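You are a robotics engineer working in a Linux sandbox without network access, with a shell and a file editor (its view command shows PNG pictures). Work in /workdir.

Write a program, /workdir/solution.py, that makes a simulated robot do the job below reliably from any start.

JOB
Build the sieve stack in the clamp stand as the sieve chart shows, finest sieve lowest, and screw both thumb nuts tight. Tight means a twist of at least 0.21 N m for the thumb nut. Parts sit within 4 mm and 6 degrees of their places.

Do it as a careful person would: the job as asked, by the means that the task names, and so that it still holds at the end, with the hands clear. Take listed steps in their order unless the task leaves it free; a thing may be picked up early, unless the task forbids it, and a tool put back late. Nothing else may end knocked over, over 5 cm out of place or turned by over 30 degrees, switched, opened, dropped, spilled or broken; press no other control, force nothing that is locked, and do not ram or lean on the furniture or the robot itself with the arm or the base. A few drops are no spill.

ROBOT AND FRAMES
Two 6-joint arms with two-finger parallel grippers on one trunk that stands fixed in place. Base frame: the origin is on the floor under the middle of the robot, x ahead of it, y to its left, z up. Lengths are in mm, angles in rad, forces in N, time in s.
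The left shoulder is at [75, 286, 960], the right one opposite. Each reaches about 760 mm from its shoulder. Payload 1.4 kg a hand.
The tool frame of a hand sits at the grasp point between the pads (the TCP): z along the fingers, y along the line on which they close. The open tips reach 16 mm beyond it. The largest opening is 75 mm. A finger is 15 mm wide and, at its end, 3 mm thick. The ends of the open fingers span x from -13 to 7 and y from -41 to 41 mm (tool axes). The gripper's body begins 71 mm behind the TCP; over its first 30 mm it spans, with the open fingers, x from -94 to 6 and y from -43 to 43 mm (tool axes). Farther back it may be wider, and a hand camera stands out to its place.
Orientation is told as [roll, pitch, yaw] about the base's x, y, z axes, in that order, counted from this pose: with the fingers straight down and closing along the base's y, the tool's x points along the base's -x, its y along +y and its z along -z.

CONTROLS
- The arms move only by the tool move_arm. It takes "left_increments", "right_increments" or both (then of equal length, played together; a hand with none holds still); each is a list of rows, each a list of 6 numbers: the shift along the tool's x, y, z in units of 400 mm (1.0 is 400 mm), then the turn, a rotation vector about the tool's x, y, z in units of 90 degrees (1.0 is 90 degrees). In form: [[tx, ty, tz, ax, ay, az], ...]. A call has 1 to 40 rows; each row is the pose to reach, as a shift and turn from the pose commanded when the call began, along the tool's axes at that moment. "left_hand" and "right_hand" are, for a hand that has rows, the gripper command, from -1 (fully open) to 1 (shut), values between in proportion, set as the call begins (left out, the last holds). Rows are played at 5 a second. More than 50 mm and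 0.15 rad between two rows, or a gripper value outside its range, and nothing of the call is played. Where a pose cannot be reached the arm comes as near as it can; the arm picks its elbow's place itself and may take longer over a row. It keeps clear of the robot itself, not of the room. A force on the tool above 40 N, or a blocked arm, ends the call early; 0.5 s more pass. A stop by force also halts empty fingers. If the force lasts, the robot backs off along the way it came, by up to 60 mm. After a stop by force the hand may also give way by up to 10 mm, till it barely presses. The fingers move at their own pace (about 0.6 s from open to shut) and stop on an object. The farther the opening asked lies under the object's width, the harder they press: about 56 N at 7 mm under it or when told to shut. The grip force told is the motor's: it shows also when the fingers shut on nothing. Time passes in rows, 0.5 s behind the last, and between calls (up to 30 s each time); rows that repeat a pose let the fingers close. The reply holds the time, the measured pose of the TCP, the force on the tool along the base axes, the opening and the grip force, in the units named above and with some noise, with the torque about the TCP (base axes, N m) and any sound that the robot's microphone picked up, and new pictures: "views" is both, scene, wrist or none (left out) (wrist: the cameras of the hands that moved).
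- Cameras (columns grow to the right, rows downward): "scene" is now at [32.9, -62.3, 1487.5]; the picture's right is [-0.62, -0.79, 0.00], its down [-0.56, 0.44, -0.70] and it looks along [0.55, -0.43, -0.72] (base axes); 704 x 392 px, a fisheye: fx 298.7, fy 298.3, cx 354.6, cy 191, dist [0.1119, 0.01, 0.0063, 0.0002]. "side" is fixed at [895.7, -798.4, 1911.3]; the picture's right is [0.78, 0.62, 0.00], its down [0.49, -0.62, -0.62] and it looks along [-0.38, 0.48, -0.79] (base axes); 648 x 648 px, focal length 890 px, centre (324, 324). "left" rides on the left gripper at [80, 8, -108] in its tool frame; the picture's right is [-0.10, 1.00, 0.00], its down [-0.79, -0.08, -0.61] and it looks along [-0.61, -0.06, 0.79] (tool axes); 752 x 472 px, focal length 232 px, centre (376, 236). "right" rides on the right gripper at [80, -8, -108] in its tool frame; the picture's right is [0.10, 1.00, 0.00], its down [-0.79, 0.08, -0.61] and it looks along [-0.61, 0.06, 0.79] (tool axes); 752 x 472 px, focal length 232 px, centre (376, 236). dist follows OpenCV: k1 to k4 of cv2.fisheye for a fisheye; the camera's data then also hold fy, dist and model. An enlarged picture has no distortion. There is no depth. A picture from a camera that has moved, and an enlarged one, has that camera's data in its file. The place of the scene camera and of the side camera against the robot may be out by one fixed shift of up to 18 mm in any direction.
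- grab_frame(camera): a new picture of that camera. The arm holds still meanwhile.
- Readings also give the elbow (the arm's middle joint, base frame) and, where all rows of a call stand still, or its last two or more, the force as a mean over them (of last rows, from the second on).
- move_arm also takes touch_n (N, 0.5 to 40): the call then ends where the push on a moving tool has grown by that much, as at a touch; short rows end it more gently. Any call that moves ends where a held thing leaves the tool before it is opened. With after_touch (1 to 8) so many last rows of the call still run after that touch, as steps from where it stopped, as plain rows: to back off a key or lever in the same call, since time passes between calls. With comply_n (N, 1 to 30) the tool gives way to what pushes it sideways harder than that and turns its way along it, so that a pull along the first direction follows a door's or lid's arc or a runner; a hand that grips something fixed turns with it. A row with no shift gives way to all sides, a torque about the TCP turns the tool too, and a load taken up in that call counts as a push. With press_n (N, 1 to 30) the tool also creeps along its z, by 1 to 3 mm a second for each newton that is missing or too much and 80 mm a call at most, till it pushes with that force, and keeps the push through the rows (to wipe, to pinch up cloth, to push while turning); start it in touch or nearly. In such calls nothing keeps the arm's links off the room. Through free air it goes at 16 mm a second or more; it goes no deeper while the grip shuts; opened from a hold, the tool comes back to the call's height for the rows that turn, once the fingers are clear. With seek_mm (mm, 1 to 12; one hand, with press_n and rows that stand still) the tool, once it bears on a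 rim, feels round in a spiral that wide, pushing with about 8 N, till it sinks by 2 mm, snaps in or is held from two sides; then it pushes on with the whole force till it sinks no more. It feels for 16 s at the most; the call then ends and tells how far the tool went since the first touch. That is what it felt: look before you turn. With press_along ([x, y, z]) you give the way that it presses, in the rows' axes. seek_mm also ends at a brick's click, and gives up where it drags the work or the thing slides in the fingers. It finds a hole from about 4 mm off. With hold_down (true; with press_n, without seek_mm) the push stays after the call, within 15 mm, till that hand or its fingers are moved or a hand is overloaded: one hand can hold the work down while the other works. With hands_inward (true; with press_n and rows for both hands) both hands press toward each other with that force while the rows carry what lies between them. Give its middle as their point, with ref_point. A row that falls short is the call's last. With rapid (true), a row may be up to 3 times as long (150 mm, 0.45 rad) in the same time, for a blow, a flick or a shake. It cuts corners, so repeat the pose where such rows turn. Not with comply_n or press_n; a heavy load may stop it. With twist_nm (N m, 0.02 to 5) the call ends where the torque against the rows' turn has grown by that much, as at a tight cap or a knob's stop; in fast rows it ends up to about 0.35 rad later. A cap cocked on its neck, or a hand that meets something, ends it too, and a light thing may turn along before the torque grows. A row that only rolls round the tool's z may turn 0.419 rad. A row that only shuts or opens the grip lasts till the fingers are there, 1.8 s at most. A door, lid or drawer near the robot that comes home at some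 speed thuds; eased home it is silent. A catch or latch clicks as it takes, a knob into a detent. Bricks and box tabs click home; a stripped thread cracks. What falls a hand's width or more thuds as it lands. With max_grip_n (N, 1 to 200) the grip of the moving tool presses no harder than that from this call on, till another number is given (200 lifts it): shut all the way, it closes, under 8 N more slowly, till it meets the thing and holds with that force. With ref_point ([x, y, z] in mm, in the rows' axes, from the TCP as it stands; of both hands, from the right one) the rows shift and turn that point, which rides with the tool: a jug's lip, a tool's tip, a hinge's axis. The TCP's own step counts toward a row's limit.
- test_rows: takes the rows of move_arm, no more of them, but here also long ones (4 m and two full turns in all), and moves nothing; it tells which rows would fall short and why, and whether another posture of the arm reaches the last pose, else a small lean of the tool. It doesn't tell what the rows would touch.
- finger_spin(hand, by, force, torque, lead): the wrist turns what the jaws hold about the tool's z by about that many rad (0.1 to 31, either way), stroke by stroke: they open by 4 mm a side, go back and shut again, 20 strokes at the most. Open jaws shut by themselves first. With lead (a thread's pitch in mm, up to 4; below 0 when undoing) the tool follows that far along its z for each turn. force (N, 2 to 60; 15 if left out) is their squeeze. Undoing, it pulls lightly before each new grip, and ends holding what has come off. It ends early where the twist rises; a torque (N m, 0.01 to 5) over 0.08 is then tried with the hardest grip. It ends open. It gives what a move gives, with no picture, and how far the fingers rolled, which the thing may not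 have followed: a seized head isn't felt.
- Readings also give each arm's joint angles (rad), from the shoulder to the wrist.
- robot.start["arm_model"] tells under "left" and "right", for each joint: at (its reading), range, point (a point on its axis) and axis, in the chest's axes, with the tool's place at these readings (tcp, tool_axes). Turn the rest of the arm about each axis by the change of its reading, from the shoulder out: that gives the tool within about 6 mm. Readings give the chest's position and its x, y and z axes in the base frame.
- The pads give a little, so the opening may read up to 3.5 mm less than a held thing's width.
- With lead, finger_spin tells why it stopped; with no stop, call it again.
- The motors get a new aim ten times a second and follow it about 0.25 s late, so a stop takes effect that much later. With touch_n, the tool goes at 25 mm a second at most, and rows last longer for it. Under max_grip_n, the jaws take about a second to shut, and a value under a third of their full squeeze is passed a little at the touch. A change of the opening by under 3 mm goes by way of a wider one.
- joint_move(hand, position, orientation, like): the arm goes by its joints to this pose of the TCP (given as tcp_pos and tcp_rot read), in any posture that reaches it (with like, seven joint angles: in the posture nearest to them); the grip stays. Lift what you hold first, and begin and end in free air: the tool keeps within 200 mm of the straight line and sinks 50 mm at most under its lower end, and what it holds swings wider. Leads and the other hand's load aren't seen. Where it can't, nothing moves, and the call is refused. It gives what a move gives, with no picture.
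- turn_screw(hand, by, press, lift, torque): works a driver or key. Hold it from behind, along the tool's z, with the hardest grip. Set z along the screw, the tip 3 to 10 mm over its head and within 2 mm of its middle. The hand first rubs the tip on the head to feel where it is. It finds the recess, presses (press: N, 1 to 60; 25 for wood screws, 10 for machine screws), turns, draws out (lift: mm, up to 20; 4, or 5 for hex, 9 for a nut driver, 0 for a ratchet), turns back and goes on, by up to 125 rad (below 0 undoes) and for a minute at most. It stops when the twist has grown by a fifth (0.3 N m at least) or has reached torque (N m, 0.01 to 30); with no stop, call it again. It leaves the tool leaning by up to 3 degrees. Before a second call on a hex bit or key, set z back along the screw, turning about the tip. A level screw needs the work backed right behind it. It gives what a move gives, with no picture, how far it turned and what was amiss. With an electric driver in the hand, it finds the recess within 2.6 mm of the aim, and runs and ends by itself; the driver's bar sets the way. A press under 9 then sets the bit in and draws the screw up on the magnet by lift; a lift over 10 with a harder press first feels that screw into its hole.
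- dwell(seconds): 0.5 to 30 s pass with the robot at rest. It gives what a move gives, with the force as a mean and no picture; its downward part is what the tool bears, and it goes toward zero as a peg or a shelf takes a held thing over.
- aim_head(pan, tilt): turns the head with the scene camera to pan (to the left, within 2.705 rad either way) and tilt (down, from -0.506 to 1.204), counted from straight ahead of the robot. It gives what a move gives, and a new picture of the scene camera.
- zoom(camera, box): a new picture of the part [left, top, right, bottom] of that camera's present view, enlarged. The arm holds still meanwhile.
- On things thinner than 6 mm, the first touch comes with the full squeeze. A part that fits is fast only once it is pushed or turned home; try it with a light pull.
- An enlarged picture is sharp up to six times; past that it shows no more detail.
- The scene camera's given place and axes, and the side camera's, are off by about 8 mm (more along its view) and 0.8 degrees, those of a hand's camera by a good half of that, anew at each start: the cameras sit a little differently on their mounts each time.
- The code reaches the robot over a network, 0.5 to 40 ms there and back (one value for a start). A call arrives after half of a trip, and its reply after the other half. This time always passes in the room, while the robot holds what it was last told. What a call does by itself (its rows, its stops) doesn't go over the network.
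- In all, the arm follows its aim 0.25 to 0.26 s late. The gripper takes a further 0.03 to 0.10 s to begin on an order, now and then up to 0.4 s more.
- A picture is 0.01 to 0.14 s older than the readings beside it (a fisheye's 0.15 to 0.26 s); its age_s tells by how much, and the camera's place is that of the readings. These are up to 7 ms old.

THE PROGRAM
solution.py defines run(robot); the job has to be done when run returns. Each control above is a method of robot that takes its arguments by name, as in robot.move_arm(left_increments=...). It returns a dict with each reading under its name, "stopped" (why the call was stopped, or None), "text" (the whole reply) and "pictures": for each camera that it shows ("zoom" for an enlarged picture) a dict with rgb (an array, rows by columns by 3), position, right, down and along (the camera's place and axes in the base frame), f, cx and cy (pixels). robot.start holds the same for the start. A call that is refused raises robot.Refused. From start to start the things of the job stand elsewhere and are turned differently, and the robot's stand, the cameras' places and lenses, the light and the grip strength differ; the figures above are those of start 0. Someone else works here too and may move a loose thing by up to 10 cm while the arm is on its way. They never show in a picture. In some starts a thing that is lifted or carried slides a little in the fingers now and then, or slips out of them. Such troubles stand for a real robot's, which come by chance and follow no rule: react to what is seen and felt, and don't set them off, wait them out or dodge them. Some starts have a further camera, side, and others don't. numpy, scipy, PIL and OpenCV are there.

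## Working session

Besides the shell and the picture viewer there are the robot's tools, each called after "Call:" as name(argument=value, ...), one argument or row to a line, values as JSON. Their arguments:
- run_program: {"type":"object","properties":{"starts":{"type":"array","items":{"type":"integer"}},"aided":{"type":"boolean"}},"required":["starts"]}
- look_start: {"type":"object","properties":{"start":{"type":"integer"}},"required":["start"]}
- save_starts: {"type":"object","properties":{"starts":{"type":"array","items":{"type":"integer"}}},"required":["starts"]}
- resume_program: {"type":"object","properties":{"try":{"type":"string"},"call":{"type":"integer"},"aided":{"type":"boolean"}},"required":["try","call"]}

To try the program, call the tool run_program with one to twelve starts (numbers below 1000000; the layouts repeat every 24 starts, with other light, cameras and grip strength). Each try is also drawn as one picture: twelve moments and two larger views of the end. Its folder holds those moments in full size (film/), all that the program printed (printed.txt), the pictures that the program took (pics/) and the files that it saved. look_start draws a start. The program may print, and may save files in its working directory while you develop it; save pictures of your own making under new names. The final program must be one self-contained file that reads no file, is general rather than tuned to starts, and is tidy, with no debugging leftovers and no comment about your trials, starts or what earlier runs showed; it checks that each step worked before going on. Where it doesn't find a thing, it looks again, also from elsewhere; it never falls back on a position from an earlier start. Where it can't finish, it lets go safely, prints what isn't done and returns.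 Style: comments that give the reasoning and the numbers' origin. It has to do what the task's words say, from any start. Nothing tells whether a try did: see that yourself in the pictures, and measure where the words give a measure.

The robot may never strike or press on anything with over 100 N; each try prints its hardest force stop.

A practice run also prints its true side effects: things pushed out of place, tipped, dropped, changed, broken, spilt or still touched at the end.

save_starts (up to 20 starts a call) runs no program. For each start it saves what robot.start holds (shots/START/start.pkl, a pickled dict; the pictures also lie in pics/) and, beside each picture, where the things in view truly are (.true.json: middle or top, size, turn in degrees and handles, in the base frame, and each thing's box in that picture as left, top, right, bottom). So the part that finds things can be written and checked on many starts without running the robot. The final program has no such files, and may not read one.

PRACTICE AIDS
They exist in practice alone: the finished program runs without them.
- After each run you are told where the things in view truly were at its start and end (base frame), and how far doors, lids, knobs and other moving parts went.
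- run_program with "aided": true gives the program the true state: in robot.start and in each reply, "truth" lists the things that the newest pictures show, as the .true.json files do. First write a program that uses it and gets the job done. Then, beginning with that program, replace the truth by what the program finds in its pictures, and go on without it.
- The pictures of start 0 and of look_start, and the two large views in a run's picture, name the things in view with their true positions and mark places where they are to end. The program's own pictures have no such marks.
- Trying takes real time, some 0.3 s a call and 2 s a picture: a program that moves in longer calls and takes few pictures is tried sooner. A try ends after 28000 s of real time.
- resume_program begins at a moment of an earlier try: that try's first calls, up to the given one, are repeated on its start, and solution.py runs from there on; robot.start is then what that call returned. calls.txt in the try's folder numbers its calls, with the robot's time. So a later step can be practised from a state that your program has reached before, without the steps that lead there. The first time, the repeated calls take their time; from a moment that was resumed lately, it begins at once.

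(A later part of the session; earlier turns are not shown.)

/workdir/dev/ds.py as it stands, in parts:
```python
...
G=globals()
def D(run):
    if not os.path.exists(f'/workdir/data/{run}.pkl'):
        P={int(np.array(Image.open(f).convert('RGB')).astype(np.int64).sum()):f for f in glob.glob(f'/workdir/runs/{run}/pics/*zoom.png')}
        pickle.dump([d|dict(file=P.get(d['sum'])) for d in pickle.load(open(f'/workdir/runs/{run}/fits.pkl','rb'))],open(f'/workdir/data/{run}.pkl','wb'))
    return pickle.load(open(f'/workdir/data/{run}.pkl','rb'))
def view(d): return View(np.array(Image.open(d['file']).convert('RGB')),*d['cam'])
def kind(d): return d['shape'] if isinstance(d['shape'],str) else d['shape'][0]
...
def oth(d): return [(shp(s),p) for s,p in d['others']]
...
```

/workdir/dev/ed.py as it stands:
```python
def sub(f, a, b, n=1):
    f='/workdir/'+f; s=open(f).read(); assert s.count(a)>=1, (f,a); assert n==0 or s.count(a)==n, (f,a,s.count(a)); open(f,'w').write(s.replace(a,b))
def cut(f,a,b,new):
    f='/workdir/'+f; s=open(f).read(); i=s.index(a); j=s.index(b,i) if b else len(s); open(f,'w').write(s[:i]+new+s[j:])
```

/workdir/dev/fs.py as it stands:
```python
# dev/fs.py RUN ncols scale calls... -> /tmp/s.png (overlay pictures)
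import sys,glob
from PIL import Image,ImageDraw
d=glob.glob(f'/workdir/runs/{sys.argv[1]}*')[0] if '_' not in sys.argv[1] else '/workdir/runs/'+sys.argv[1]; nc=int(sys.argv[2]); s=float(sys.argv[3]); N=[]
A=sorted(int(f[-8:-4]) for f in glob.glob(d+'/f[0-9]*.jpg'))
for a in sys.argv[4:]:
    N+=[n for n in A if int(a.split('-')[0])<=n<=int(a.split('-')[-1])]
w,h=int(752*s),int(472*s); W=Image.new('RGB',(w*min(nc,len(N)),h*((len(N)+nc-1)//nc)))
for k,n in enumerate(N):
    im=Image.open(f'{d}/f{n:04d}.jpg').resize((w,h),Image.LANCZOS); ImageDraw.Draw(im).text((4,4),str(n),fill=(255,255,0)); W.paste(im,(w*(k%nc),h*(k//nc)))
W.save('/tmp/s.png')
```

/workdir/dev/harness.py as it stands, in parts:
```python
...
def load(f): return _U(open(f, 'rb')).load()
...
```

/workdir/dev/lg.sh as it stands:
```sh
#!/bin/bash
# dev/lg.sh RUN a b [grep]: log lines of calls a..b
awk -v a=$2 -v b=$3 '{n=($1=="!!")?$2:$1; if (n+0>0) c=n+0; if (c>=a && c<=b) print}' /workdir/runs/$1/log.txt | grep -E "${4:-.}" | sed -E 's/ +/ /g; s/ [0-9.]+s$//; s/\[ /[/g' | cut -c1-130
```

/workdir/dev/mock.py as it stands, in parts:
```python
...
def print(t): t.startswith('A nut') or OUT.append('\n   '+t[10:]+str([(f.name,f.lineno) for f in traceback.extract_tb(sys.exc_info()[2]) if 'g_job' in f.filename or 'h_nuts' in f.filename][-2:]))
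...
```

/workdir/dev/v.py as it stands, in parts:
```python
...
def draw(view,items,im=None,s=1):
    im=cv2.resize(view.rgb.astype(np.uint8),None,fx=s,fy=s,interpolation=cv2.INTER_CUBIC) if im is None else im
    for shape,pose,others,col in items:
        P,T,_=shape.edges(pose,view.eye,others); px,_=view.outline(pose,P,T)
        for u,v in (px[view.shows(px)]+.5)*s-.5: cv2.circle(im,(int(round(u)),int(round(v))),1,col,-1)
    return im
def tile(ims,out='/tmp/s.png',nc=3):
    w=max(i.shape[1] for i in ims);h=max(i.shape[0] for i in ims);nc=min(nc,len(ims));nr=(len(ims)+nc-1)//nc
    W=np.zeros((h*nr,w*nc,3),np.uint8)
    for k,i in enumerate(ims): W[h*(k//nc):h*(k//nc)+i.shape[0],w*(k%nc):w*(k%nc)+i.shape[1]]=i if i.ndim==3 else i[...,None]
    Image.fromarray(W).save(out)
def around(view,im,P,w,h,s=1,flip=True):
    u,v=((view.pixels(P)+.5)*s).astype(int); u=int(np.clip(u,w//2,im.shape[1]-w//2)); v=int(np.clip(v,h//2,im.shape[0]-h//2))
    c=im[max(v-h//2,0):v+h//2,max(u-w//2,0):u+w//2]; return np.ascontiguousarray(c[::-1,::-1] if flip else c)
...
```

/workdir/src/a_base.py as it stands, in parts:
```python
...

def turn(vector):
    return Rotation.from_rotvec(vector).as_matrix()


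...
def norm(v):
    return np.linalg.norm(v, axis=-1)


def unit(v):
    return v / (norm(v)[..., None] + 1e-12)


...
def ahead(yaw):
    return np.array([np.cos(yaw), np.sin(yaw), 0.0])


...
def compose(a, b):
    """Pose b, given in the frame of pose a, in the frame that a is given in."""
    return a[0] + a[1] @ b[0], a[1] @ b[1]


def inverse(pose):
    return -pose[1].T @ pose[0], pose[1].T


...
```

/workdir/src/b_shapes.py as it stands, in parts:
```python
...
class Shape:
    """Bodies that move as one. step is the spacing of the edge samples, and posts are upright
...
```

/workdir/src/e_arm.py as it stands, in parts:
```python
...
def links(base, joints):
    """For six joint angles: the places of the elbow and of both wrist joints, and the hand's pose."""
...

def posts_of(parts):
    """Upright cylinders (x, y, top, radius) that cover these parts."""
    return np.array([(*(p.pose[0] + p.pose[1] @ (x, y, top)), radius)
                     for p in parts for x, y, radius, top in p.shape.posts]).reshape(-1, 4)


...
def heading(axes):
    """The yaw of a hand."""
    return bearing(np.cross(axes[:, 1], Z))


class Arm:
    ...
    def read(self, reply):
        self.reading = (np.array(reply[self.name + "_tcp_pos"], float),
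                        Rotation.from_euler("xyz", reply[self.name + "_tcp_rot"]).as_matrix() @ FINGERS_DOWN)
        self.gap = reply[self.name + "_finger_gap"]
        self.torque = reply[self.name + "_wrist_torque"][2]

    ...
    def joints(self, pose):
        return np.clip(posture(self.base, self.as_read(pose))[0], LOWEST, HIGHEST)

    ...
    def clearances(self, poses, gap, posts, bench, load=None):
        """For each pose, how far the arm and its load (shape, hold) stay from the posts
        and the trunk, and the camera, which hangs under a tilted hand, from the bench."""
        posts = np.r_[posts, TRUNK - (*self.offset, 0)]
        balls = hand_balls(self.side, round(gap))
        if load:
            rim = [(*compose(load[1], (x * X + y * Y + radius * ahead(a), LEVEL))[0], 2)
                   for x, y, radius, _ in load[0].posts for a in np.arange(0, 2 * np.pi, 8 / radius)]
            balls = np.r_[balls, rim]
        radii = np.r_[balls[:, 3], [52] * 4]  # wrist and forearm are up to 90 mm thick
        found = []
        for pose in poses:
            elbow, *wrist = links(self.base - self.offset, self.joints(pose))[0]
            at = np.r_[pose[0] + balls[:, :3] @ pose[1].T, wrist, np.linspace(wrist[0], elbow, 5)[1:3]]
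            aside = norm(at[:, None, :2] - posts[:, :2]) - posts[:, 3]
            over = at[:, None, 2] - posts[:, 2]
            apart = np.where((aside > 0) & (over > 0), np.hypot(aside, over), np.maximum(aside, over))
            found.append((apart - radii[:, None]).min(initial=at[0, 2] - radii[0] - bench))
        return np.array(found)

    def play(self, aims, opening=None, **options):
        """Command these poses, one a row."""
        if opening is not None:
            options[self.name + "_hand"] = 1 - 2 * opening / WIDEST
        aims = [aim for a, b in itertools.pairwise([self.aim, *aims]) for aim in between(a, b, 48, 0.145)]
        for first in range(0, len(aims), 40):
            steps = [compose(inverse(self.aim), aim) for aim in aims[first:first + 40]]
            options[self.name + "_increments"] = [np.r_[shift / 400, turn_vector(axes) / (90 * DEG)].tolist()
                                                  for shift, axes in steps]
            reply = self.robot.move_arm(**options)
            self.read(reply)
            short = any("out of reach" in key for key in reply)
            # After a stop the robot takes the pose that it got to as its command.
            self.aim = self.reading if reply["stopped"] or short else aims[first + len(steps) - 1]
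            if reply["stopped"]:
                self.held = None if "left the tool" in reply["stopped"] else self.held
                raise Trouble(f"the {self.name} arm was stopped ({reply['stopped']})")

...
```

View /tmp/s.png

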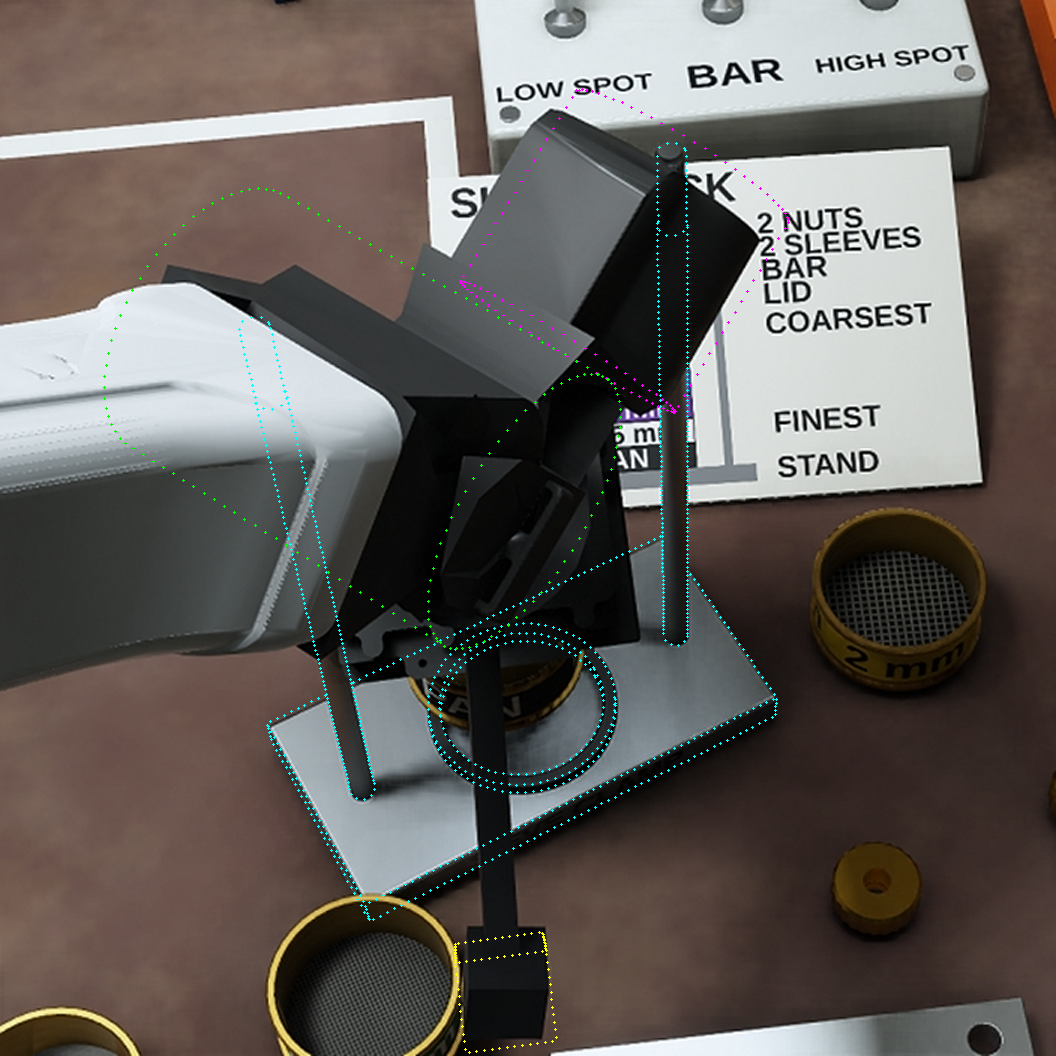

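```bash
cd /workdir && export OMP_NUM_THREADS=1 OPENBLAS_NUM_THREADS=1; cat > /tmp/a.py <<'E'
exec(open('/workdir/dev/ds.py').read())
np.set_printoptions(precision=1,suppress=True,legacy='1.25')
class U(pickle.Unpickler):
    def persistent_load(s,k): return G.get(k)
M=U(open('/workdir/runs/034_start50/moves.pkl','rb')).load()
for d in D('034_start50'):
    if d['n'] in (422,426,440,449,461,528,565) and kind(d) in('STAND','ASM') and d['reach']==7:
        g=[(s,p) for s,p in d['others'] if not isinstance(s,str) and s[0]=='GRIPPER'][0]
        st=compose(inverse(g[1]),d['pose']); h=inverse(st)
        print(d['n'],'tips in tool',*[st[0]+st[1]@(x,0,246) for x in(-58,58)],'cam in stand',h[0]+h[1]@(92,-9,-122))
P=None
for m in M:
    if 560<=m[0]<=568 or 420<=m[0]<=428: print(m[0],m[2][0],m[3][0],m[4],m[5],m[6],m[7])
E
python3 /tmp/a.py; python3 dev/fs.py 034_start50 2 1 413 426 461 565
```

```text
422 tips in tool [  42.9 -101.7  -16.9] [ 9.2  1.4 24.3] cam in stand [-27.3 143.5 268.2]
426 tips in tool [  40.9 -102.7  -24.4] [ 8.8  0.  19.1] cam in stand [-25.8 140.3 259.8]
440 tips in tool [  41.4 -102.9  -28.5] [ 9.2 -0.2 14.7] cam in stand [-23.7 137.3 255.9]
449 tips in tool [  40.  -100.8  -24.4] [ 9.3  2.6 18.3] cam in stand [-25.8 139.7 257. ]
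461 tips in tool [  40.5 -102.7  -29.6] [ 8.3 -0.1 13.9] cam in stand [-24.1 136.8 256.4]
528 tips in tool [  40.7 -101.9  -26. ] [ 7.4  0.4 17.4] cam in stand [-26.8 139.1 258.3]
565 tips in tool [  40.1 -102.2  -26.2] [ 7.1 -0.  17.7] cam in stand [-26.9 139.5 257.4]
421 [ 549.7  -28.7 1070.2] [ 548.6  -30.1 1064.1] 17.7 [1.2, 0.3, -1.0] [-0.03, 0.03, -0.01] 2
423 [ 548.5  -27.9 1063.6] [ 548.5  -29.5 1059.3] 17.7 [2.9, 1.8, 0.6] [-0.08, 0.02, -0.03] 2
424 [ 550.1  -30.6 1054.8] [ 549.5  -28.1 1057.8] 17.7 [-3.5, -1.4, 0.2] [0.0, 0.03, 0.0] 2
425 [ 549.3  -29.2 1056.6] [ 550.   -27.4 1058.7] 17.7 [-2.3, -0.7, -1.1] [-0.02, -0.01, 0.01] 2
428 [ 547.6  -31.3 1057.9] [ 549.3  -29.8 1061.7] 17.7 [-2.0, -0.8, -0.6] [0.06, -0.01, 0.01] 2
561 [ 551.5  -26.3 1057.7] [ 550.9  -26.1 1058.1] 17.5 [2.5, 0.7, 2.5] [-0.01, 0.02, 0.03] 2
562 [ 550.   -26.  1058.2] [ 551.2  -26.2 1058.2] 17.5 [3.2, 1.3, 2.9] [0.0, -0.01, 0.01] 2
563 [ 550.1  -26.4 1048.5] [ 552.1  -25.9 1055.9] 17.5 [0.2, 1.4, 1.9] [-0.04, -0.02, -0.02] 2
564 [ 551.3  -26.8 1053.5] [ 551.9  -25.4 1056.5] 17.5 [-2.2, -1.1, -1.2] [0.03, -0.04, -0.02] 2
566 [407.1  64.1 853.3] [406.   63.3 851.9] 17.5 [-0.4, -1.3, 2.6] [-0.05, -0.01, 0.04] 17
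567 [406.9  65.5 844.9] [406.7  63.8 844.3] 17.5 [-1.4, 0.0, 1.3] [-0.02, 0.02, 0.01] 2
568 [408.6  64.6 840.6] [407.   65.4 839.8] 17.5 [-0.4, -1.0, 0.6] [-0.03, 0.04, 0.0] 2
```

View /tmp/s.png

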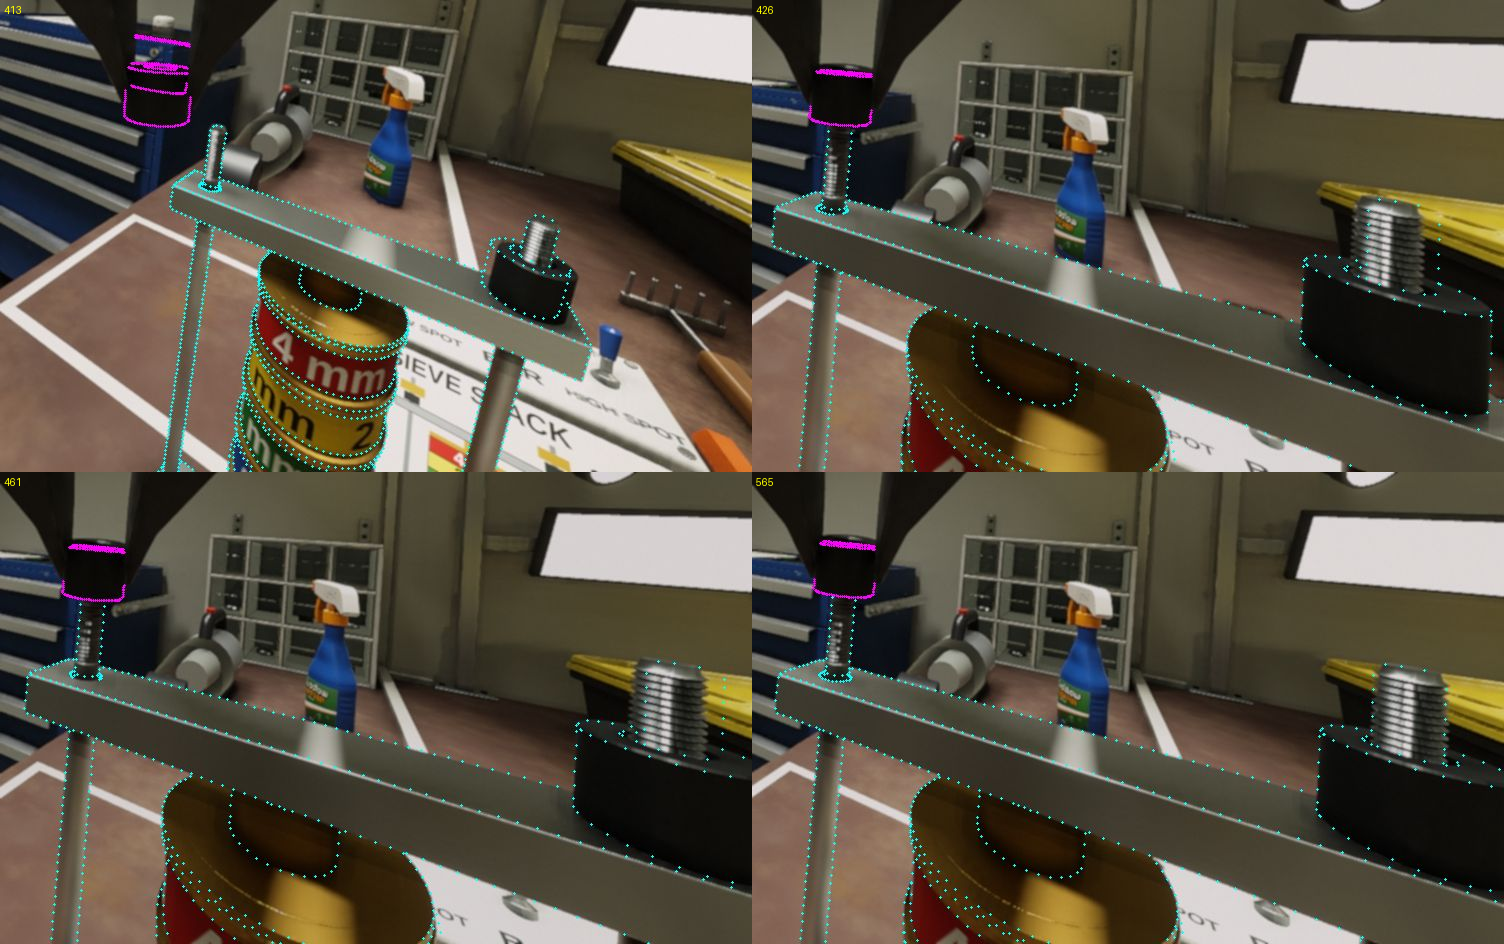

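```bash
cd /workdir && export OMP_NUM_THREADS=1 OPENBLAS_NUM_THREADS=1; cat > /tmp/a.py <<'E'
exec(open('/workdir/dev/ds.py').read())
np.set_printoptions(precision=1,suppress=True,legacy='1.25')
for run,a,b in (('034_start53',409,623),('034_start50',372,440)):
  out=[]
  for d in D(run):
    if a<d['n']<=b and kind(d) in('SLEEVE','NUT'):
        g=[(s,p) for s,p in d['others'] if not isinstance(s,str) and s[0]=='GRIPPER'][0]
        if abs(g[0][1])>35 and d['reach']!=5: continue
        h=compose(inverse(g[1]),d['pose']); e=d['cam'][0]
        c=d['pose'][0]+d['pose'][1]@(8*Z)
        print(run[-2:],d['n'],kind(d),f"r{d['reach']} s{d['support']:.2f} f{d['cam'][2]:.0f} gap {abs(g[0][1]):.1f}",(c-g[1][0])@g[1][1],f'dist {norm(c-e):.1f}', f'pitch {np.arctan2(-h[1][0,2],-h[1][2,2])/DEG:.1f}')
E
python3 /tmp/a.py; dev/lg.sh 034_start53 409 623 'miss|lowered' | cut -c1-40 | paste - - -
```

```text
53 418 SLEEVE r5 s0.66 f1385 gap 44.2 [ 4.6 -1.5 12. ] dist 138.8 pitch 44.7
53 422 SLEEVE r6 s0.73 f1396 gap 18.6 [ 2.5 -0.  11.5] dist 139.5 pitch 44.5
53 424 SLEEVE r5 s0.61 f406 gap 18.6 [3.9 0.8 8.3] dist 136.0 pitch 52.5
53 427 SLEEVE r3 s0.53 f407 gap 18.6 [4.4 0.7 8.5] dist 135.9 pitch 48.4
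53 427 SLEEVE r12 s0.68 f407 gap 18.6 [ 0.9 -0.2 13.9] dist 142.3 pitch 44.5
53 431 SLEEVE r3 s0.59 f442 gap 18.6 [ 1.2 -0.2 13.6] dist 141.9 pitch 44.4
53 436 SLEEVE r3 s0.62 f442 gap 18.6 [ 1.3 -0.1 13.5] dist 141.8 pitch 44.3
53 441 SLEEVE r3 s0.54 f442 gap 18.6 [ 1.2 -0.2 13.6] dist 142.0 pitch 44.3
53 441 SLEEVE r12 s0.59 f442 gap 18.6 [6.9 1.3 4.6] dist 131.2 pitch 52.4
53 446 SLEEVE r3 s0.56 f412 gap 18.6 [7.4 1.5 3.7] dist 130.2 pitch 52.4
53 451 SLEEVE r3 s0.48 f412 gap 18.6 [7.7 1.6 3.4] dist 129.8 pitch 52.0
53 451 SLEEVE r12 s0.59 f412 gap 18.6 [-3.8  2.4 -4.4] dist 130.5 pitch 53.3
53 456 SLEEVE r3 s0.50 f396 gap 18.6 [-4.4  3.1 -2.5] dist 132.3 pitch 51.9
53 456 SLEEVE r12 s0.62 f396 gap 18.6 [-8.1  2.4  1.5] dist 137.8 pitch 51.3
53 461 SLEEVE r3 s0.59 f400 gap 18.6 [-9.1  1.6 -1.8] dist 136.0 pitch 53.0
53 466 SLEEVE r3 s0.52 f391 gap 18.6 [-9.2  1.6 -2.2] dist 135.8 pitch 52.3
53 466 SLEEVE r12 s0.57 f391 gap 18.6 [-10.3   0.6   6.4] dist 143.0 pitch 50.8
53 507 SLEEVE r5 s0.71 f1387 gap 43.4 [ 5.   1.1 12.7] dist 139.0 pitch 45.0
53 512 SLEEVE r6 s0.73 f1396 gap 18.2 [ 3.9 -0.  10.9] dist 138.2 pitch 45.1
53 514 SLEEVE r5 s0.62 f407 gap 18.2 [3.7 0.5 9.6] dist 137.2 pitch 53.0
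53 517 SLEEVE r3 s0.51 f399 gap 18.2 [5.1 0.6 8.1] dist 135.1 pitch 52.8
53 517 SLEEVE r12 s0.64 f399 gap 18.2 [ 2.6 -0.2 12.8] dist 140.5 pitch 45.3
53 521 SLEEVE r3 s0.55 f444 gap 18.2 [ 2.6 -0.2 12.9] dist 140.6 pitch 44.9
53 525 SLEEVE r3 s0.58 f444 gap 18.2 [ 2.5 -0.2 13. ] dist 140.7 pitch 44.7
53 532 SLEEVE r3 s0.46 f405 gap 18.2 [ 2.9  0.  12.2] dist 139.8 pitch 44.8
53 532 SLEEVE r12 s0.54 f405 gap 18.2 [ 1.2  0.1 12.8] dist 141.2 pitch 54.1
53 543 SLEEVE r5 s0.71 f1387 gap 44.0 [ 5.1  1.2 15.5] dist 144.7 pitch 40.0
53 547 SLEEVE r6 s0.69 f1396 gap 17.3 [ 5.5 -0.1 12.2] dist 141.6 pitch 40.1
53 549 SLEEVE r5 s0.58 f413 gap 17.3 [ 4.6  0.1 13.6] dist 143.4 pitch 40.3
53 552 SLEEVE r3 s0.55 f449 gap 17.3 [ 4.4  0.1 13.9] dist 143.7 pitch 39.9
53 554 SLEEVE r3 s0.52 f449 gap 17.3 [ 4.5  0.1 13.8] dist 143.6 pitch 39.8
53 554 SLEEVE r12 s0.52 f449 gap 17.3 [ 4.6  0.2 13.7] dist 143.4 pitch 40.3
53 556 SLEEVE r3 s0.55 f449 gap 17.3 [ 4.3  0.2 14. ] dist 143.8 pitch 39.8
53 563 SLEEVE r3 s0.49 f431 gap 17.3 [ 4.9  0.1 13.2] dist 142.9 pitch 39.4
53 563 SLEEVE r12 s0.49 f431 gap 17.3 [ 5.1  0.1 12.8] dist 142.4 pitch 39.6
53 573 NUT r5 s0.57 f1396 gap 50.3 [ 3.9  1.5 13. ] dist 143.3 pitch 38.6
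53 577 NUT r6 s0.77 f1387 gap 26.9 [ 3.8  0.  13. ] dist 143.2 pitch 38.8
53 579 NUT r5 s0.79 f413 gap 26.9 [ 3.6 -0.  13.2] dist 143.6 pitch 38.3
53 582 NUT r3 s0.77 f680 gap 26.9 [ 3.6  0.  13.2] dist 143.5 pitch 38.5
53 585 NUT r3 s0.77 f716 gap 26.9 [ 3.9  0.1 12.8] dist 143.0 pitch 38.6
53 587 NUT r3 s0.77 f716 gap 26.9 [ 4.1  0.  12.5] dist 142.7 pitch 38.7
53 590 NUT r3 s0.75 f749 gap 26.9 [ 4.1  0.  12.6] dist 142.8 pitch 38.7
53 600 NUT r5 s0.59 f1387 gap 50.5 [ 4.3 -1.2 13.2] dist 143.1 pitch 37.9
53 604 NUT r6 s0.74 f1396 gap 25.9 [ 3.5  0.  13. ] dist 143.4 pitch 38.1
53 606 NUT r5 s0.77 f412 gap 25.9 [ 2.7 -0.1 14. ] dist 144.7 pitch 37.7
53 609 NUT r3 s0.77 f445 gap 25.9 [ 3.4  0.  13.1] dist 143.5 pitch 37.9
53 614 NUT r3 s0.76 f445 gap 25.9 [ 3.7  0.  12.7] dist 143.1 pitch 38.1
53 617 NUT r3 s0.77 f445 gap 25.9 [ 3.6  0.1 12.9] dist 143.3 pitch 37.9
53 620 NUT r3 s0.80 f472 gap 25.9 [ 3.3 -0.1 13.2] dist 143.7 pitch 38.0
50 381 SLEEVE r5 s0.66 f1396 gap 44.0 [ 6.6 -0.4 11.9] dist 129.4 pitch 38.8
50 385 SLEEVE r6 s0.68 f1336 gap 18.9 [ 2.7 -0.  11.6] dist 131.2 pitch 38.5
50 387 SLEEVE r5 s0.58 f409 gap 18.8 [ 1.7  0.  13.2] dist 133.1 pitch 38.1
50 390 SLEEVE r3 s0.66 f568 gap 18.8 [ 2.1  0.1 12.6] dist 132.4 pitch 38.1
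50 392 SLEEVE r3 s0.63 f580 gap 18.8 [ 2.1  0.  12.5] dist 132.3 pitch 38.1
50 398 SLEEVE r3 s0.65 f599 gap 18.8 [ 2.2 -0.  12.5] dist 132.3 pitch 38.2
50 408 SLEEVE r5 s0.80 f1385 gap 43.6 [ 4.7 -0.9 12.5] dist 130.9 pitch 44.8
50 411 SLEEVE r6 s0.77 f1370 gap 17.7 [ 4.8 -0.  10.6] dist 129.2 pitch 44.9
50 413 SLEEVE r5 s0.46 f412 gap 17.7 [ 5.7 -0.1  9. ] dist 127.4 pitch 48.0
50 413 SLEEVE r16 s0.62 f412 gap 17.7 [-6.9  0.7 11.3] dist 136.4 pitch 52.2
50 416 SLEEVE r3 s0.22 f413 gap 17.7 [-10.5  -0.4   8.6] dist 136.4 pitch 52.1
50 416 SLEEVE r12 s0.62 f413 gap 17.7 [ 1.6  0.  17.8] dist 137.1 pitch 52.8
50 420 SLEEVE r3 s0.55 f410 gap 17.7 [ 1.4  0.2 18.1] dist 137.5 pitch 53.3
50 422 SLEEVE r3 s0.59 f409 gap 17.7 [ 1.3  0.2 18.3] dist 137.7 pitch 53.0
50 426 SLEEVE r3 s0.56 f412 gap 17.7 [ 1.8  0.5 17.5] dist 136.7 pitch 53.6
50 427 SLEEVE r3 s0.61 f410 gap 17.7 [ 2.3  0.5 16.8] dist 135.9 pitch 53.8
50 430 SLEEVE r3 s0.58 f409 gap 17.7 [ 2.3  0.5 16.8] dist 135.8 pitch 54.2
50 432 SLEEVE r3 s0.63 f408 gap 17.7 [ 2.6  0.3 16.6] dist 135.5 pitch 53.3
50 435 SLEEVE r3 s0.56 f407 gap 17.6 [ 2.1  0.6 17.1] dist 136.2 pitch 53.3
50 440 SLEEVE r3 s0.59 f409 gap 17.6 [ 1.9  0.5 17.4] dist 136.6 pitch 53.3
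 427 miss [7.9 -3.6 40.7] lean 7.9 gap 1	 431 miss [1.3 0.6 34.4] lean 0.4 gap 18	 436 miss [1.3 -2.2 37. ] lean 0.6 gap 1
 441 miss [-6.2 8. 35. ] lean 8.2 gap 18	 446 miss [-5.9 7.1 27.4] lean 2.7 gap 1	 451 miss [-4.4 8.4 40.7] lean 4.1 gap 1
 456 miss [1.6 3.7 26. ] lean 2.0 gap 18	 461 miss [-0.4 4.5 31.3] lean 3.8 gap 1	 466 miss [4.3 -0.8 26.1] lean 4.9 gap 1
 478 lowered [10.5 -1. 34.5] cmd [-0.5 -	 517 miss [8.6 -1.7 38.3] lean 7.8 gap 1	 521 miss [1.8 0.1 32.2] lean 0.4 gap 18
 525 miss [1.1 -0.3 33.3] lean 0.5 gap 1	 531 lowered [0.8 -0.5 -1.6] cmd [1. -0.	 532 miss [0.8 -1.1 0.8] lean 9.0 gap 18
 552 miss [-0. 1.2 42.2] lean 0.7 gap 17	 554 miss [-1.1 -0.4 34.4] lean 0.2 gap 	 556 miss [-0.1 -0.3 35.2] lean 0.1 gap 
 562 lowered [0.6 1.5 0.1] cmd [0.3 0.6 	 563 miss [0. 0. 2.9] lean 0.9 gap 17.3 	 582 miss [-1. 0.8 19.6] lean 0.8 gap 26
 585 miss [-0.7 -0.5 11.5] lean 0.0 gap 	 587 miss [-0.7 0.2 10.7] lean 0.1 gap 2	 589 lowered [0.3 -0.3 2.3] cmd [1.2 3.1
 590 miss [-0.2 0.3 2.7] lean 0.1 gap 26	 609 miss [-3. -0.2 20.3] lean 0.4 gap 2	 614 miss [-0.8 -0.5 10.2] lean 0.3 gap 
 617 miss [0.1 -0. 11.2] lean 0.3 gap 25	 619 lowered [-0.7 -0.4 0.9] cmd [1.1 4.	 620 miss [-1.1 -0.6 2.2] lean 0.5 gap 2
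```

```bash
cd /workdir && export OMP_NUM_THREADS=1 OPENBLAS_NUM_THREADS=1; ls data; cat > /tmp/a.py <<'E'
exec(open('/workdir/dev/ds.py').read())
np.set_printoptions(precision=1,suppress=True,legacy='1.25')
for run in ('034_start53','034_start50','031_start51','031_start54','030_start60','030_start51'):
  last=None
  try: DD=D(run)
  except Exception as e: print(run,'no'); continue
  for d in DD:
    k=kind(d)
    if k in('SIEVE','NUT','LID','BAR'):
        g=[(s,p) for s,p in d['others'] if not isinstance(s,str) and s[0]=='GRIPPER']
        if not g: continue
        g=g[0]; lo,hi=GRIPS[G[k]][2]
        if not lo<abs(g[0][1])<hi: last=None; continue
        h=compose(inverse(g[1]),d['pose'])
        if last is not None:
            dp=g[1][1]@(h[0]-last[0]); da=np.arccos(min(1,h[1][:,2]@last[1][:,2]))/DEG
            if norm(dp)>1.8 or da>2: print(run,d['n'],k,f"s{d['support']:.2f}",'fwd/left/up',turn(-Z*heading(g[1][1]))@dp,round(da,1),round(abs(g[0][1]),1))
        last=h
E
python3 /tmp/a.py; grep -h "Could\|!!" runs/031_start5*/log.txt runs/034_start50/log.txt | cut -c1-150 | head -30
```

```text
020_start0.pkl
021_start4.pkl
025_start0.pkl
028_start0.pkl
030_start51.pkl
030_start60.pkl
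031_start51.pkl
031_start54.pkl
034_start50.pkl
034_start53.pkl
bench_030_start60.pkl
bench_031_start51.pkl
bench_031_start54.pkl
031_start51 302 BAR s0.73 fwd/left/up [-0.8  0.2  0.3] 2.2 23.0
031_start51 345 BAR s0.74 fwd/left/up [-0.   0.1 -2.3] 1.2 23.2
031_start51 533 BAR s0.73 fwd/left/up [-0.8  0.1 -1. ] 3.1 23.4
108 Could not fit the 0.5 mm sieve: the 0.5 mm sieve is not where it was seen before.
354 Could not fit the bar: the right hand's camera does not find the stand.
417 Could not fit the bar: the right hand's camera does not find the stand.
  !! 430 None [('heard', 'thud, thud')]
666 Could not fit the sleeve: the left hand's camera does not find the stand.
736 Could not fit the sleeve: the left hand's camera does not find the stand.
858 Could not fit the nut: the nut does not come to rest over its seat.
977 Could not fit the nut: the nut stops 10 mm from its seat.
  !! 1054 stopped in row 6 (right hand): the held thing left the tool; the commanded pose is now the measured one []
1054 Could not fit the nut: the right arm was stopped (stopped in row 6 (right hand): the held thing left the tool; the commanded pose is now the meas
  !! 1068 None [('right hand out of reach, approached as f', "row 8 (row 8: the arm would meet the robot's body; short by 23.0 mm and 0.087 ra")]
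1068 Could not fit the nut: the right arm falls short.
  !! 1069 None [('right hand out of reach, approached as f', "row 1 (row 1: the arm would meet the robot's body; short by 26.0 mm and 0.105 ra")]
1069 Could not fit the nut: the right arm falls short.
  !! 1070 None [('right hand out of reach, approached as f', "row 1 (row 1: the arm would meet the robot's body; short by 26.0 mm and 0.105 ra")]
1070 Could not fit the nut: the right arm falls short.
  !! 1071 None [('right hand out of reach, approached as f', "row 1 (row 1: the arm would meet the robot's body; short by 26.0 mm and 0.105 ra")]
1071 Could not fit the nut: the right arm falls short.
  !! 1072 None [('right hand out of reach, approached as f', "row 1 (row 1: the arm would meet the robot's body; short by 27.0 mm and 0.105 ra")]
1072 Could not clear the hands: the right arm falls short.
213 Could not fit the 4 mm sieve: the 4 mm sieve is not where it was seen before.
240 Could not fit the 4 mm sieve: the 4 mm sieve is not where it was seen before.
266 Could not fit the 4 mm sieve: the 4 mm sieve is not where it was seen before.
360 Could not fit the bar: the bar is not in the fingers, which read 0 mm.
  !! 361 stopped in row 1 (right hand): the held thing left the tool; the commanded pose is now the measured one []
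361 Could not fit the bar: the right arm was stopped (stopped in row 1 (right hand): the held thing left the tool; the commanded pose is now the measu
459 Could not fit the bar: the bar does not sit on its seat.
480 Could not fit the bar: the bar is not where it was seen before.
502 Could not fit the bar: the bar is not where it was seen before.
153 Could not fit the 1 mm sieve: the 1 mm sieve is not where it was seen before.
```

```bash
cd /workdir && export OMP_NUM_THREADS=1 OPENBLAS_NUM_THREADS=1; cp -r src src_old4; cat dev/ed.py; cat > /tmp/e.py <<'E'
exec(open('/workdir/dev/ed.py').read())
sub('e_arm', '''def posts_of(parts):''', '''def arm_balls(joints):
    """Balls in the tool frame that cover wrist and forearm, which are up to 90 mm thick,
    and the motor on the back of the wrist, 56 mm square, which ends 100 mm from its axis."""
    (elbow, *wrist), hand = links(np.zeros(3), joints)
    along, across = unit(wrist[1] - wrist[0]), ahead(joints[0] + 90 * DEG)
    motor = np.array(list(itertools.product((-14, 14), (-14, 14), (45, 65, 85))))
    at = np.r_[wrist, np.linspace(wrist[0], elbow, 5)[1:3], wrist[1] + motor @ [along, across, np.cross(along, across)]]
    return np.c_[(at - hand[0]) @ hand[1], [52] * 4 + [18] * len(motor)]


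def posts_of(parts):''')
cut('e_arm', "        radii = np.r_[balls[:, 3], [52] * 4]", "            aside = norm(at", '''        found = []
        for pose in poses:
            covering = np.r_[balls, arm_balls(self.joints(pose))]
            at, radii = pose[0] + covering[:, :3] @ pose[1].T, covering[:, 3]
''')
sub('a_base', '''def turn(vector):''', '''class Slipped(Trouble):
    """What the fingers held has left them."""


def turn(vector):''')
sub('e_arm', '''            if reply["stopped"]:
                self.held = None if "left the tool" in reply["stopped"] else self.held
''', '''            if "left the tool" in (reply["stopped"] or ""):
                self.held = None
                raise Slipped(f"the {self.name} hand has lost its hold")
            if reply["stopped"]:
''')
E
python3 /tmp/e.py; sed -n '/def clearances/,/return np.array(found)/p' src/e_arm.py; cat dev/tplan.py | head -40; cat dev/mk.sh; sed -n 1,200p dev/mock.py | cut -c1-220
```

```text
def sub(f, a, b, n=1):
    f='/workdir/'+f; s=open(f).read(); assert s.count(a)>=1, (f,a); assert n==0 or s.count(a)==n, (f,a,s.count(a)); open(f,'w').write(s.replace(a,b))
def cut(f,a,b,new):
    f='/workdir/'+f; s=open(f).read(); i=s.index(a); j=s.index(b,i) if b else len(s); open(f,'w').write(s[:i]+new+s[j:])
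    def clearances(self, poses, gap, posts, bench, load=None):
        """For each pose, how far the arm and its load (shape, hold) stay from the posts
        and the trunk, and the camera, which hangs under a tilted hand, from the bench."""
        posts = np.r_[posts, TRUNK - (*self.offset, 0)]
        balls = hand_balls(self.side, round(gap))
        if load:
            rim = [(*compose(load[1], (x * X + y * Y + radius * ahead(a), LEVEL))[0], 2)
                   for x, y, radius, _ in load[0].posts for a in np.arange(0, 2 * np.pi, 8 / radius)]
            balls = np.r_[balls, rim]
        radii = np.r_[balls[:, 3], [52] * 4]  # wrist and forearm are up to 90 mm thick
        found = []
        for pose in poses:
            elbow, *wrist = links(self.base - self.offset, self.joints(pose))[0]
            at = np.r_[pose[0] + balls[:, :3] @ pose[1].T, wrist, np.linspace(wrist[0], elbow, 5)[1:3]]
            aside = norm(at[:, None, :2] - posts[:, :2]) - posts[:, 3]
            over = at[:, None, 2] - posts[:, 2]
            apart = np.where((aside > 0) & (over > 0), np.hypot(aside, over), np.maximum(aside, over))
            found.append((apart - radii[:, None]).min(initial=at[0, 2] - radii[0] - bench))
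        return np.array(found)
exec(open('/workdir/dev/v.py').read())
sys.path.insert(0,'/workdir/dev'); from lay import layout
class R: start=pickle.load(open('shots/0/start.pkl','rb'))
arms=[Arm(R,'left'),Arm(R,'right')]
names=list(BANDS)+['lid','bar','sleeve','sleeve','nut','nut']
def d(c): return f"{c.arm.name[0]}{c.tilt/DEG:.0f}/{c.pick_yaw/DEG:.0f}/{c.place_yaw/DEG:.0f}:{c.ease:.0f}"
for s in range(24):
    L=layout(s); st=[t for t in L if t['name']=='clamp stand']
    S=np.array([*st[0]['centre'][:2],775.]) if st else np.array({7:(565,60,775.),11:(515,-40,775.),16:(515,-90,775.)}[s])
    stand=Part('stand',STAND,standing(S,np.pi/2))
    T=[t for n in('pan','test sieve','sieve lid','clamp bar','sleeve','nut') for t in L if n in t['name']]
    parts=[Part(n,SHAPES[n],tpose(t)) for n,t in zip(names,T)]
    seats=[(PLATE_TOP+k*PITCH)*Z for k in range(8)]+[BAR_SEAT*Z]+[x*X+ROD_TOP*Z for x in(-58,58,-58,58)]
    out=[];t0=time.time()
    for p,seat in zip(list(parts),seats):
        parts.remove(p); P=compose(stand.pose,(seat,LEVEL))[0]; posts=posts_of(parts+[stand])
        if p.shape is BAR:
            b=bearing(p.pose[1][:,0]); o=[]
            for y in np.arange(-60,61,10)*DEG:
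                c1=plan_carry(arms,BAR,End(p.pose[0],[b,b+np.pi],(0,50),posts),End(P,[y],(15,0),posts),775)
                c2=plan_carry(arms,BAR,End(P,[y],(15,0,60),posts),End(P,[np.pi/2,-np.pi/2],(55,0),posts),775,np.arange(70,89,2)*DEG,80*DEG)
                o.append((min(c1.ease,c2.ease),d(c1)+'>'+d(c2)))
            out.append('|'+max(o)[1]+'|')
        else:
            out.append(d(plan_carry(arms,p.shape,End(p.pose[0],None,(0,50),posts),End(P,None,(15,0),posts),775)))
        if p.shape not in(NUT,SLEEVE): stand.shape=stand.shape.joined(p.shape,seat)
    print(s,S[:2],' '.join(out),round(time.time()-t0))
#!/bin/bash
cd /workdir; python3 dev/mock.py $1 $(seq 0 11) > /tmp/a.txt 2>&1 & python3 dev/mock.py $1 $(seq 12 23) > /tmp/b.txt 2>&1; wait; cat /tmp/a.txt /tmp/b.txt | cut -c1-300
# dry run of the whole program on the 24 layouts: joint model + perfect vision. usage: mock.py seed layouts...
exec(open('/workdir/dev/v.py').read())
sys.path.insert(0,'/workdir/dev'); from lay import layout
import traceback
D=np.array([1,5.5,1.5,13,9,9])*1e-3
class Robot:
    class Refused(Exception): pass
    def __init__(s,n,rng):
        s.start=pickle.load(open(f'/workdir/shots/{n}/start.pkl','rb')); s.rng=rng; s.n=0; s.t=0; s.worst={}
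        s.aim={h:reading(s.start,h) for h in('left','right')}; s.pose=dict(s.aim); s.gap=dict(left=75,right=75)
        s.base=dict(left=ARM_BASE,right=ARM_BASE*(1,-1,1)); s.q={h:posture(s.base[h],s.aim[h])[0] for h in s.aim}
        s.shift=rng.normal(0,9,3)
        s.err={h:(rng.normal(0,4,3)-s.shift,turn(rng.normal(0,1,3)*(3,1.5,3.5)*DEG)) for h in s.aim}
    def true(s,h,p=None): p=p or s.pose[h]; return p[0]-s.err[h][0],s.err[h][1]@p[1]
    def move_arm(s,**k):
        h='left' if 'left_increments' in k else 'right'; a0=s.aim[h]; s.n+=1; arm=JOB.arms[h=='right']; out={}
        for r in k[h+'_increments']:
            a=compose(a0,(np.array(r[:3])*400,turn(np.array(r[3:])*90*DEG)))
            assert norm(a[0]-s.aim[h][0])<50 and norm(turn_vector(a[1]@s.aim[h][1].T))<.15
            s.aim[h]=a; s.t+=.2
            c=posture(s.base[h],(a[0]+s.rng.normal(0,.55,3),a[1]))[0]; s.q[h]=np.clip(s.q[h],c-D,c+D); s.pose[h]=links(s.base[h],s.q[h])[1]
            if JOB.stand and STEP[0][:3] not in('run','scr'):
                P=JOB.posts(); t=s.true(h)
                P=P[norm(P[:,:3]-t[0])>42] if STEP[0][-3:]!='bar' else posts_of([Part('',STAND,JOB.stand.pose)])
                c=arm.clearances([t],s.gap[h],P,JOB.bench)[0]
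                if c<s.worst.get(STEP[0],(0,))[0]: s.worst[STEP[0]]=(round(c),(t[0]-JOB.stand.pose[0]).round(),(arm.offset-s.err[h][0]).round(),[f.name for f in traceback.extract_stack()[-7:-3] if f.name not in('settle',
        s.t+=.5
        if h+'_hand' in k:
            o=(1-k[h+'_hand'])/2*75; nm=STEP[0].split()[-1]
            s.gap[h]=35 if abs(o-42)<.1 else o if o>1 else dict(lid=23,bar=23,sleeve=19).get(nm,27)
        e=Rotation.from_matrix(s.pose[h][1]@FINGERS_DOWN).as_euler('xyz')
        return {h+'_tcp_pos':s.pose[h][0].round(1),h+'_tcp_rot':e.round(3),h+'_finger_gap':s.gap[h],h+'_wrist_torque':[0,0,.5*(s.gap[h]==27)],'stopped':None}
STEP=['']; CUR=[None]
class V: pass
def _view(arm,points,margin):
    CUR[0]=arm; R.n+=1; R.t+=.8
    c=compose(arm.mount,inverse(arm.pose)); p=c[0]+points@c[1].T
    if arm.camera.shows(arm.camera.pixels(p)).sum()<min(15,len(p)): raise Trouble('looks past')
    return V()
Arm.view=_view
def locate(view,shape,guess,reach,tilt=0,yaw=0,others=()):
    a=CUR[0]
    if shape is FINGERTIPS or a.held and shape is a.held.shape: return Fit(guess,1)
    if shape is NUT and reach==2.5: return Fit(moved(guess,-min(1,guess[0][2]-JOB.stand.pose[0][2]-NUT_SEAT)*Z),1)
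    p=compose(compose(a.pose,inverse(R.true(a.name))),guess); return Fit((p[0],turn(turn_vector(p[1]))),1,0*shape.places)
Job.head_tiles=lambda j,pan:None
def bench_height(t): return 775+R.shift[2]
def find_parts(tiles,bench,names,known):
    if names==['stand']: return [Part('stand',STAND,standing(S+R.shift,np.pi/2))]
    return [p for p in PARTS if p.name in names and (p in JOB.loose or not JOB.at_stand)]
_pick=Job.pick
def g(j,c,p): OUT.append(f"{p.name[:3].strip()}:{c.arm.name[0]}{c.tilt/DEG:.0f}/{c.pick_yaw/DEG:.0f}/{c.place_yaw/DEG:.0f}:{c.ease:.0f}" if c.ease<8 or VERB else f"{c.arm.name[0]}{c.tilt/DEG:.0f}"); _pick(j,c,p)
Job.pick=g
_reh=Swing.rehearse
def reh(s): OUT.append(f'{s.arm.name[0]}~{np.ptp(s.yaws)/DEG:.0f}'); _reh(s)
Swing.rehearse=reh
_print=print
TRIES=int(os.environ.get('T',1))
def print(t): t.startswith('A nut') or OUT.append('\n   '+t[10:]+str([(f.name,f.lineno) for f in traceback.extract_tb(sys.exc_info()[2]) if 'g_job' in f.filename or 'h_nuts' in f.filename][-2:]))
VERB=os.environ.get('V')
names=list(BANDS)+['lid','bar','sleeve','sleeve','nut','nut']
for n in list(map(int,sys.argv[2:])) or range(24):
    R=Robot(n,np.random.default_rng(n+100*int(sys.argv[1]))); L=layout(n); st=[t for t in L if t['name']=='clamp stand']
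    S=np.array([*st[0]['centre'][:2],775.]) if st else np.array({7:(565,60,775.),11:(515,-40,775.),16:(515,-90,775.)}[n])
    T=[t for k in('pan','test sieve','sieve lid','clamp bar','sleeve','nut') for t in L if k in t['name']]
    PARTS=[Part(k,SHAPES[k],moved(tpose(t),R.shift)) for k,t in zip(names,T)]; OUT=[]; JOB=Job(R); t0=time.time()
    for what,step in steps_of(JOB):
        STEP[0]=what
        if not attempt(JOB,what,step): break
    _print(n,S[:2],' '.join(OUT),f'| {R.n} calls {time.time()-t0:.0f}s',{k[8:]:v for k,v in R.worst.items()},flush=True)Traceback (most recent call last):
  File "/tmp/e.py", line 2, in <module>
    sub('e_arm', '''def posts_of(parts):''', '''def arm_balls(joints):
    ~~~^^^^^^^^^^^^^^^^^^^^^^^^^^^^^^^^^^^^^^^^^^^^^^^^^^^^^^^^^^^^^^^
        """Balls in the tool frame that cover wrist and forearm, which are up to 90 mm thick,
        ^^^^^^^^^^^^^^^^^^^^^^^^^^^^^^^^^^^^^^^^^^^^^^^^^^^^^^^^^^^^^^^^^^^^^^^^^^^^^^^^^^^^^
    ...<7 lines>...
    
    
    def posts_of(parts):''')
    ^^^^^^^^^^^^^^^^^^^^^^^^
  File "<string>", line 2, in sub
FileNotFoundError: [Errno 2] No such file or directory: '/workdir/e_arm'
```

```bash
cd /workdir && export OMP_NUM_THREADS=1 OPENBLAS_NUM_THREADS=1; sed -i "s#f='/workdir/'+f;#f='/workdir/'+(f if '/' in f else f'src/{f}.py');#" dev/ed.py; cat > /tmp/e.py <<'E'
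exec(open('/workdir/dev/ed.py').read())
sub('e_arm', '''def posts_of(parts):''', '''def motor_balls(joints):
    """Balls in the tool frame that cover the motor on the back of
    the wrist, which is 56 mm square and ends 100 mm from its axis."""
    centres = np.array(list(itertools.product((-45, -65, -85), (-14, 14), (-14, 14))))
    centres = centres @ turn(-X * joints[4]) @ turn(Z * joints[5]) - (TCP_ASIDE, 0, HAND)
    return np.c_[centres, np.full(len(centres), 18)]


def posts_of(parts):''')
cut('e_arm', "        radii = np.r_[balls[:, 3], [52] * 4]", "            aside = norm(at", '''        found = []
        for pose in poses:
            joints = self.joints(pose)
            hand = np.r_[balls, motor_balls(joints)]
            elbow, *wrist = links(self.base - self.offset, joints)[0]
            at = np.r_[pose[0] + hand[:, :3] @ pose[1].T, wrist, np.linspace(wrist[0], elbow, 5)[1:3]]
            radii = np.r_[hand[:, 3], [52] * 4]  # wrist and forearm are up to 90 mm thick
''')
sub('a_base', '''def turn(vector):''', '''class Slipped(Trouble):
    """What the fingers held has left them."""


def turn(vector):''')
sub('e_arm', '''            if reply["stopped"]:
                self.held = None if "left the tool" in reply["stopped"] else self.held
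''', '''            if "left the tool" in (reply["stopped"] or ""):
                self.held = None
                raise Slipped(f"the {self.name} hand has lost its hold")
            if reply["stopped"]:
''')
E
python3 /tmp/e.py; cat > /tmp/a.py <<'E'
exec(open('/workdir/dev/v.py').read())
for q in (np.array([-40,38,94,15,20,-27])*DEG,np.array([40,38,94,45,-40,57])*DEG):
    pl,tool=links(ARM_BASE,q); w=unit(pl[2]-pl[1]); ac=ahead(q[0]+np.pi/2); up=np.cross(w,ac)
    print(((tool[0]+motor_balls(q)[:,:3]@tool[1].T-pl[2])@np.c_[w,ac,up])[[0,5,11]])
E
python3 /tmp/a.py
```

```text
[[-14. -14.  45.]
 [ 14. -14.  65.]
 [ 14.  14.  85.]]
[[-14. -14.  45.]
 [ 14. -14.  65.]
 [ 14.  14.  85.]]
```

```bash
cd /workdir && export OMP_NUM_THREADS=1 OPENBLAS_NUM_THREADS=1; cat > /tmp/a.py <<'E'
exec(open('/workdir/dev/ds.py').read())
ims=[]
for run,ns in (('034_start53',(418,422,543,547)),('034_start50',(381,385,408,411))):
  for d in D(run):
    if d['n'] in ns and kind(d)=='SLEEVE':
        v=view(d); v.rgb=(255*(v.rgb/255.)**.55)
        im=draw(v,[(Shape(SLEEVE.bodies,1.5),d['pose'],oth(d),(0,255,255))],s=1.3)
        ims.append(around(v,im,d['pose'][0]+8*Z,370,370,1.3))
tile(ims,nc=4)
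E
python3 /tmp/a.py
```

```text
(no output)
```

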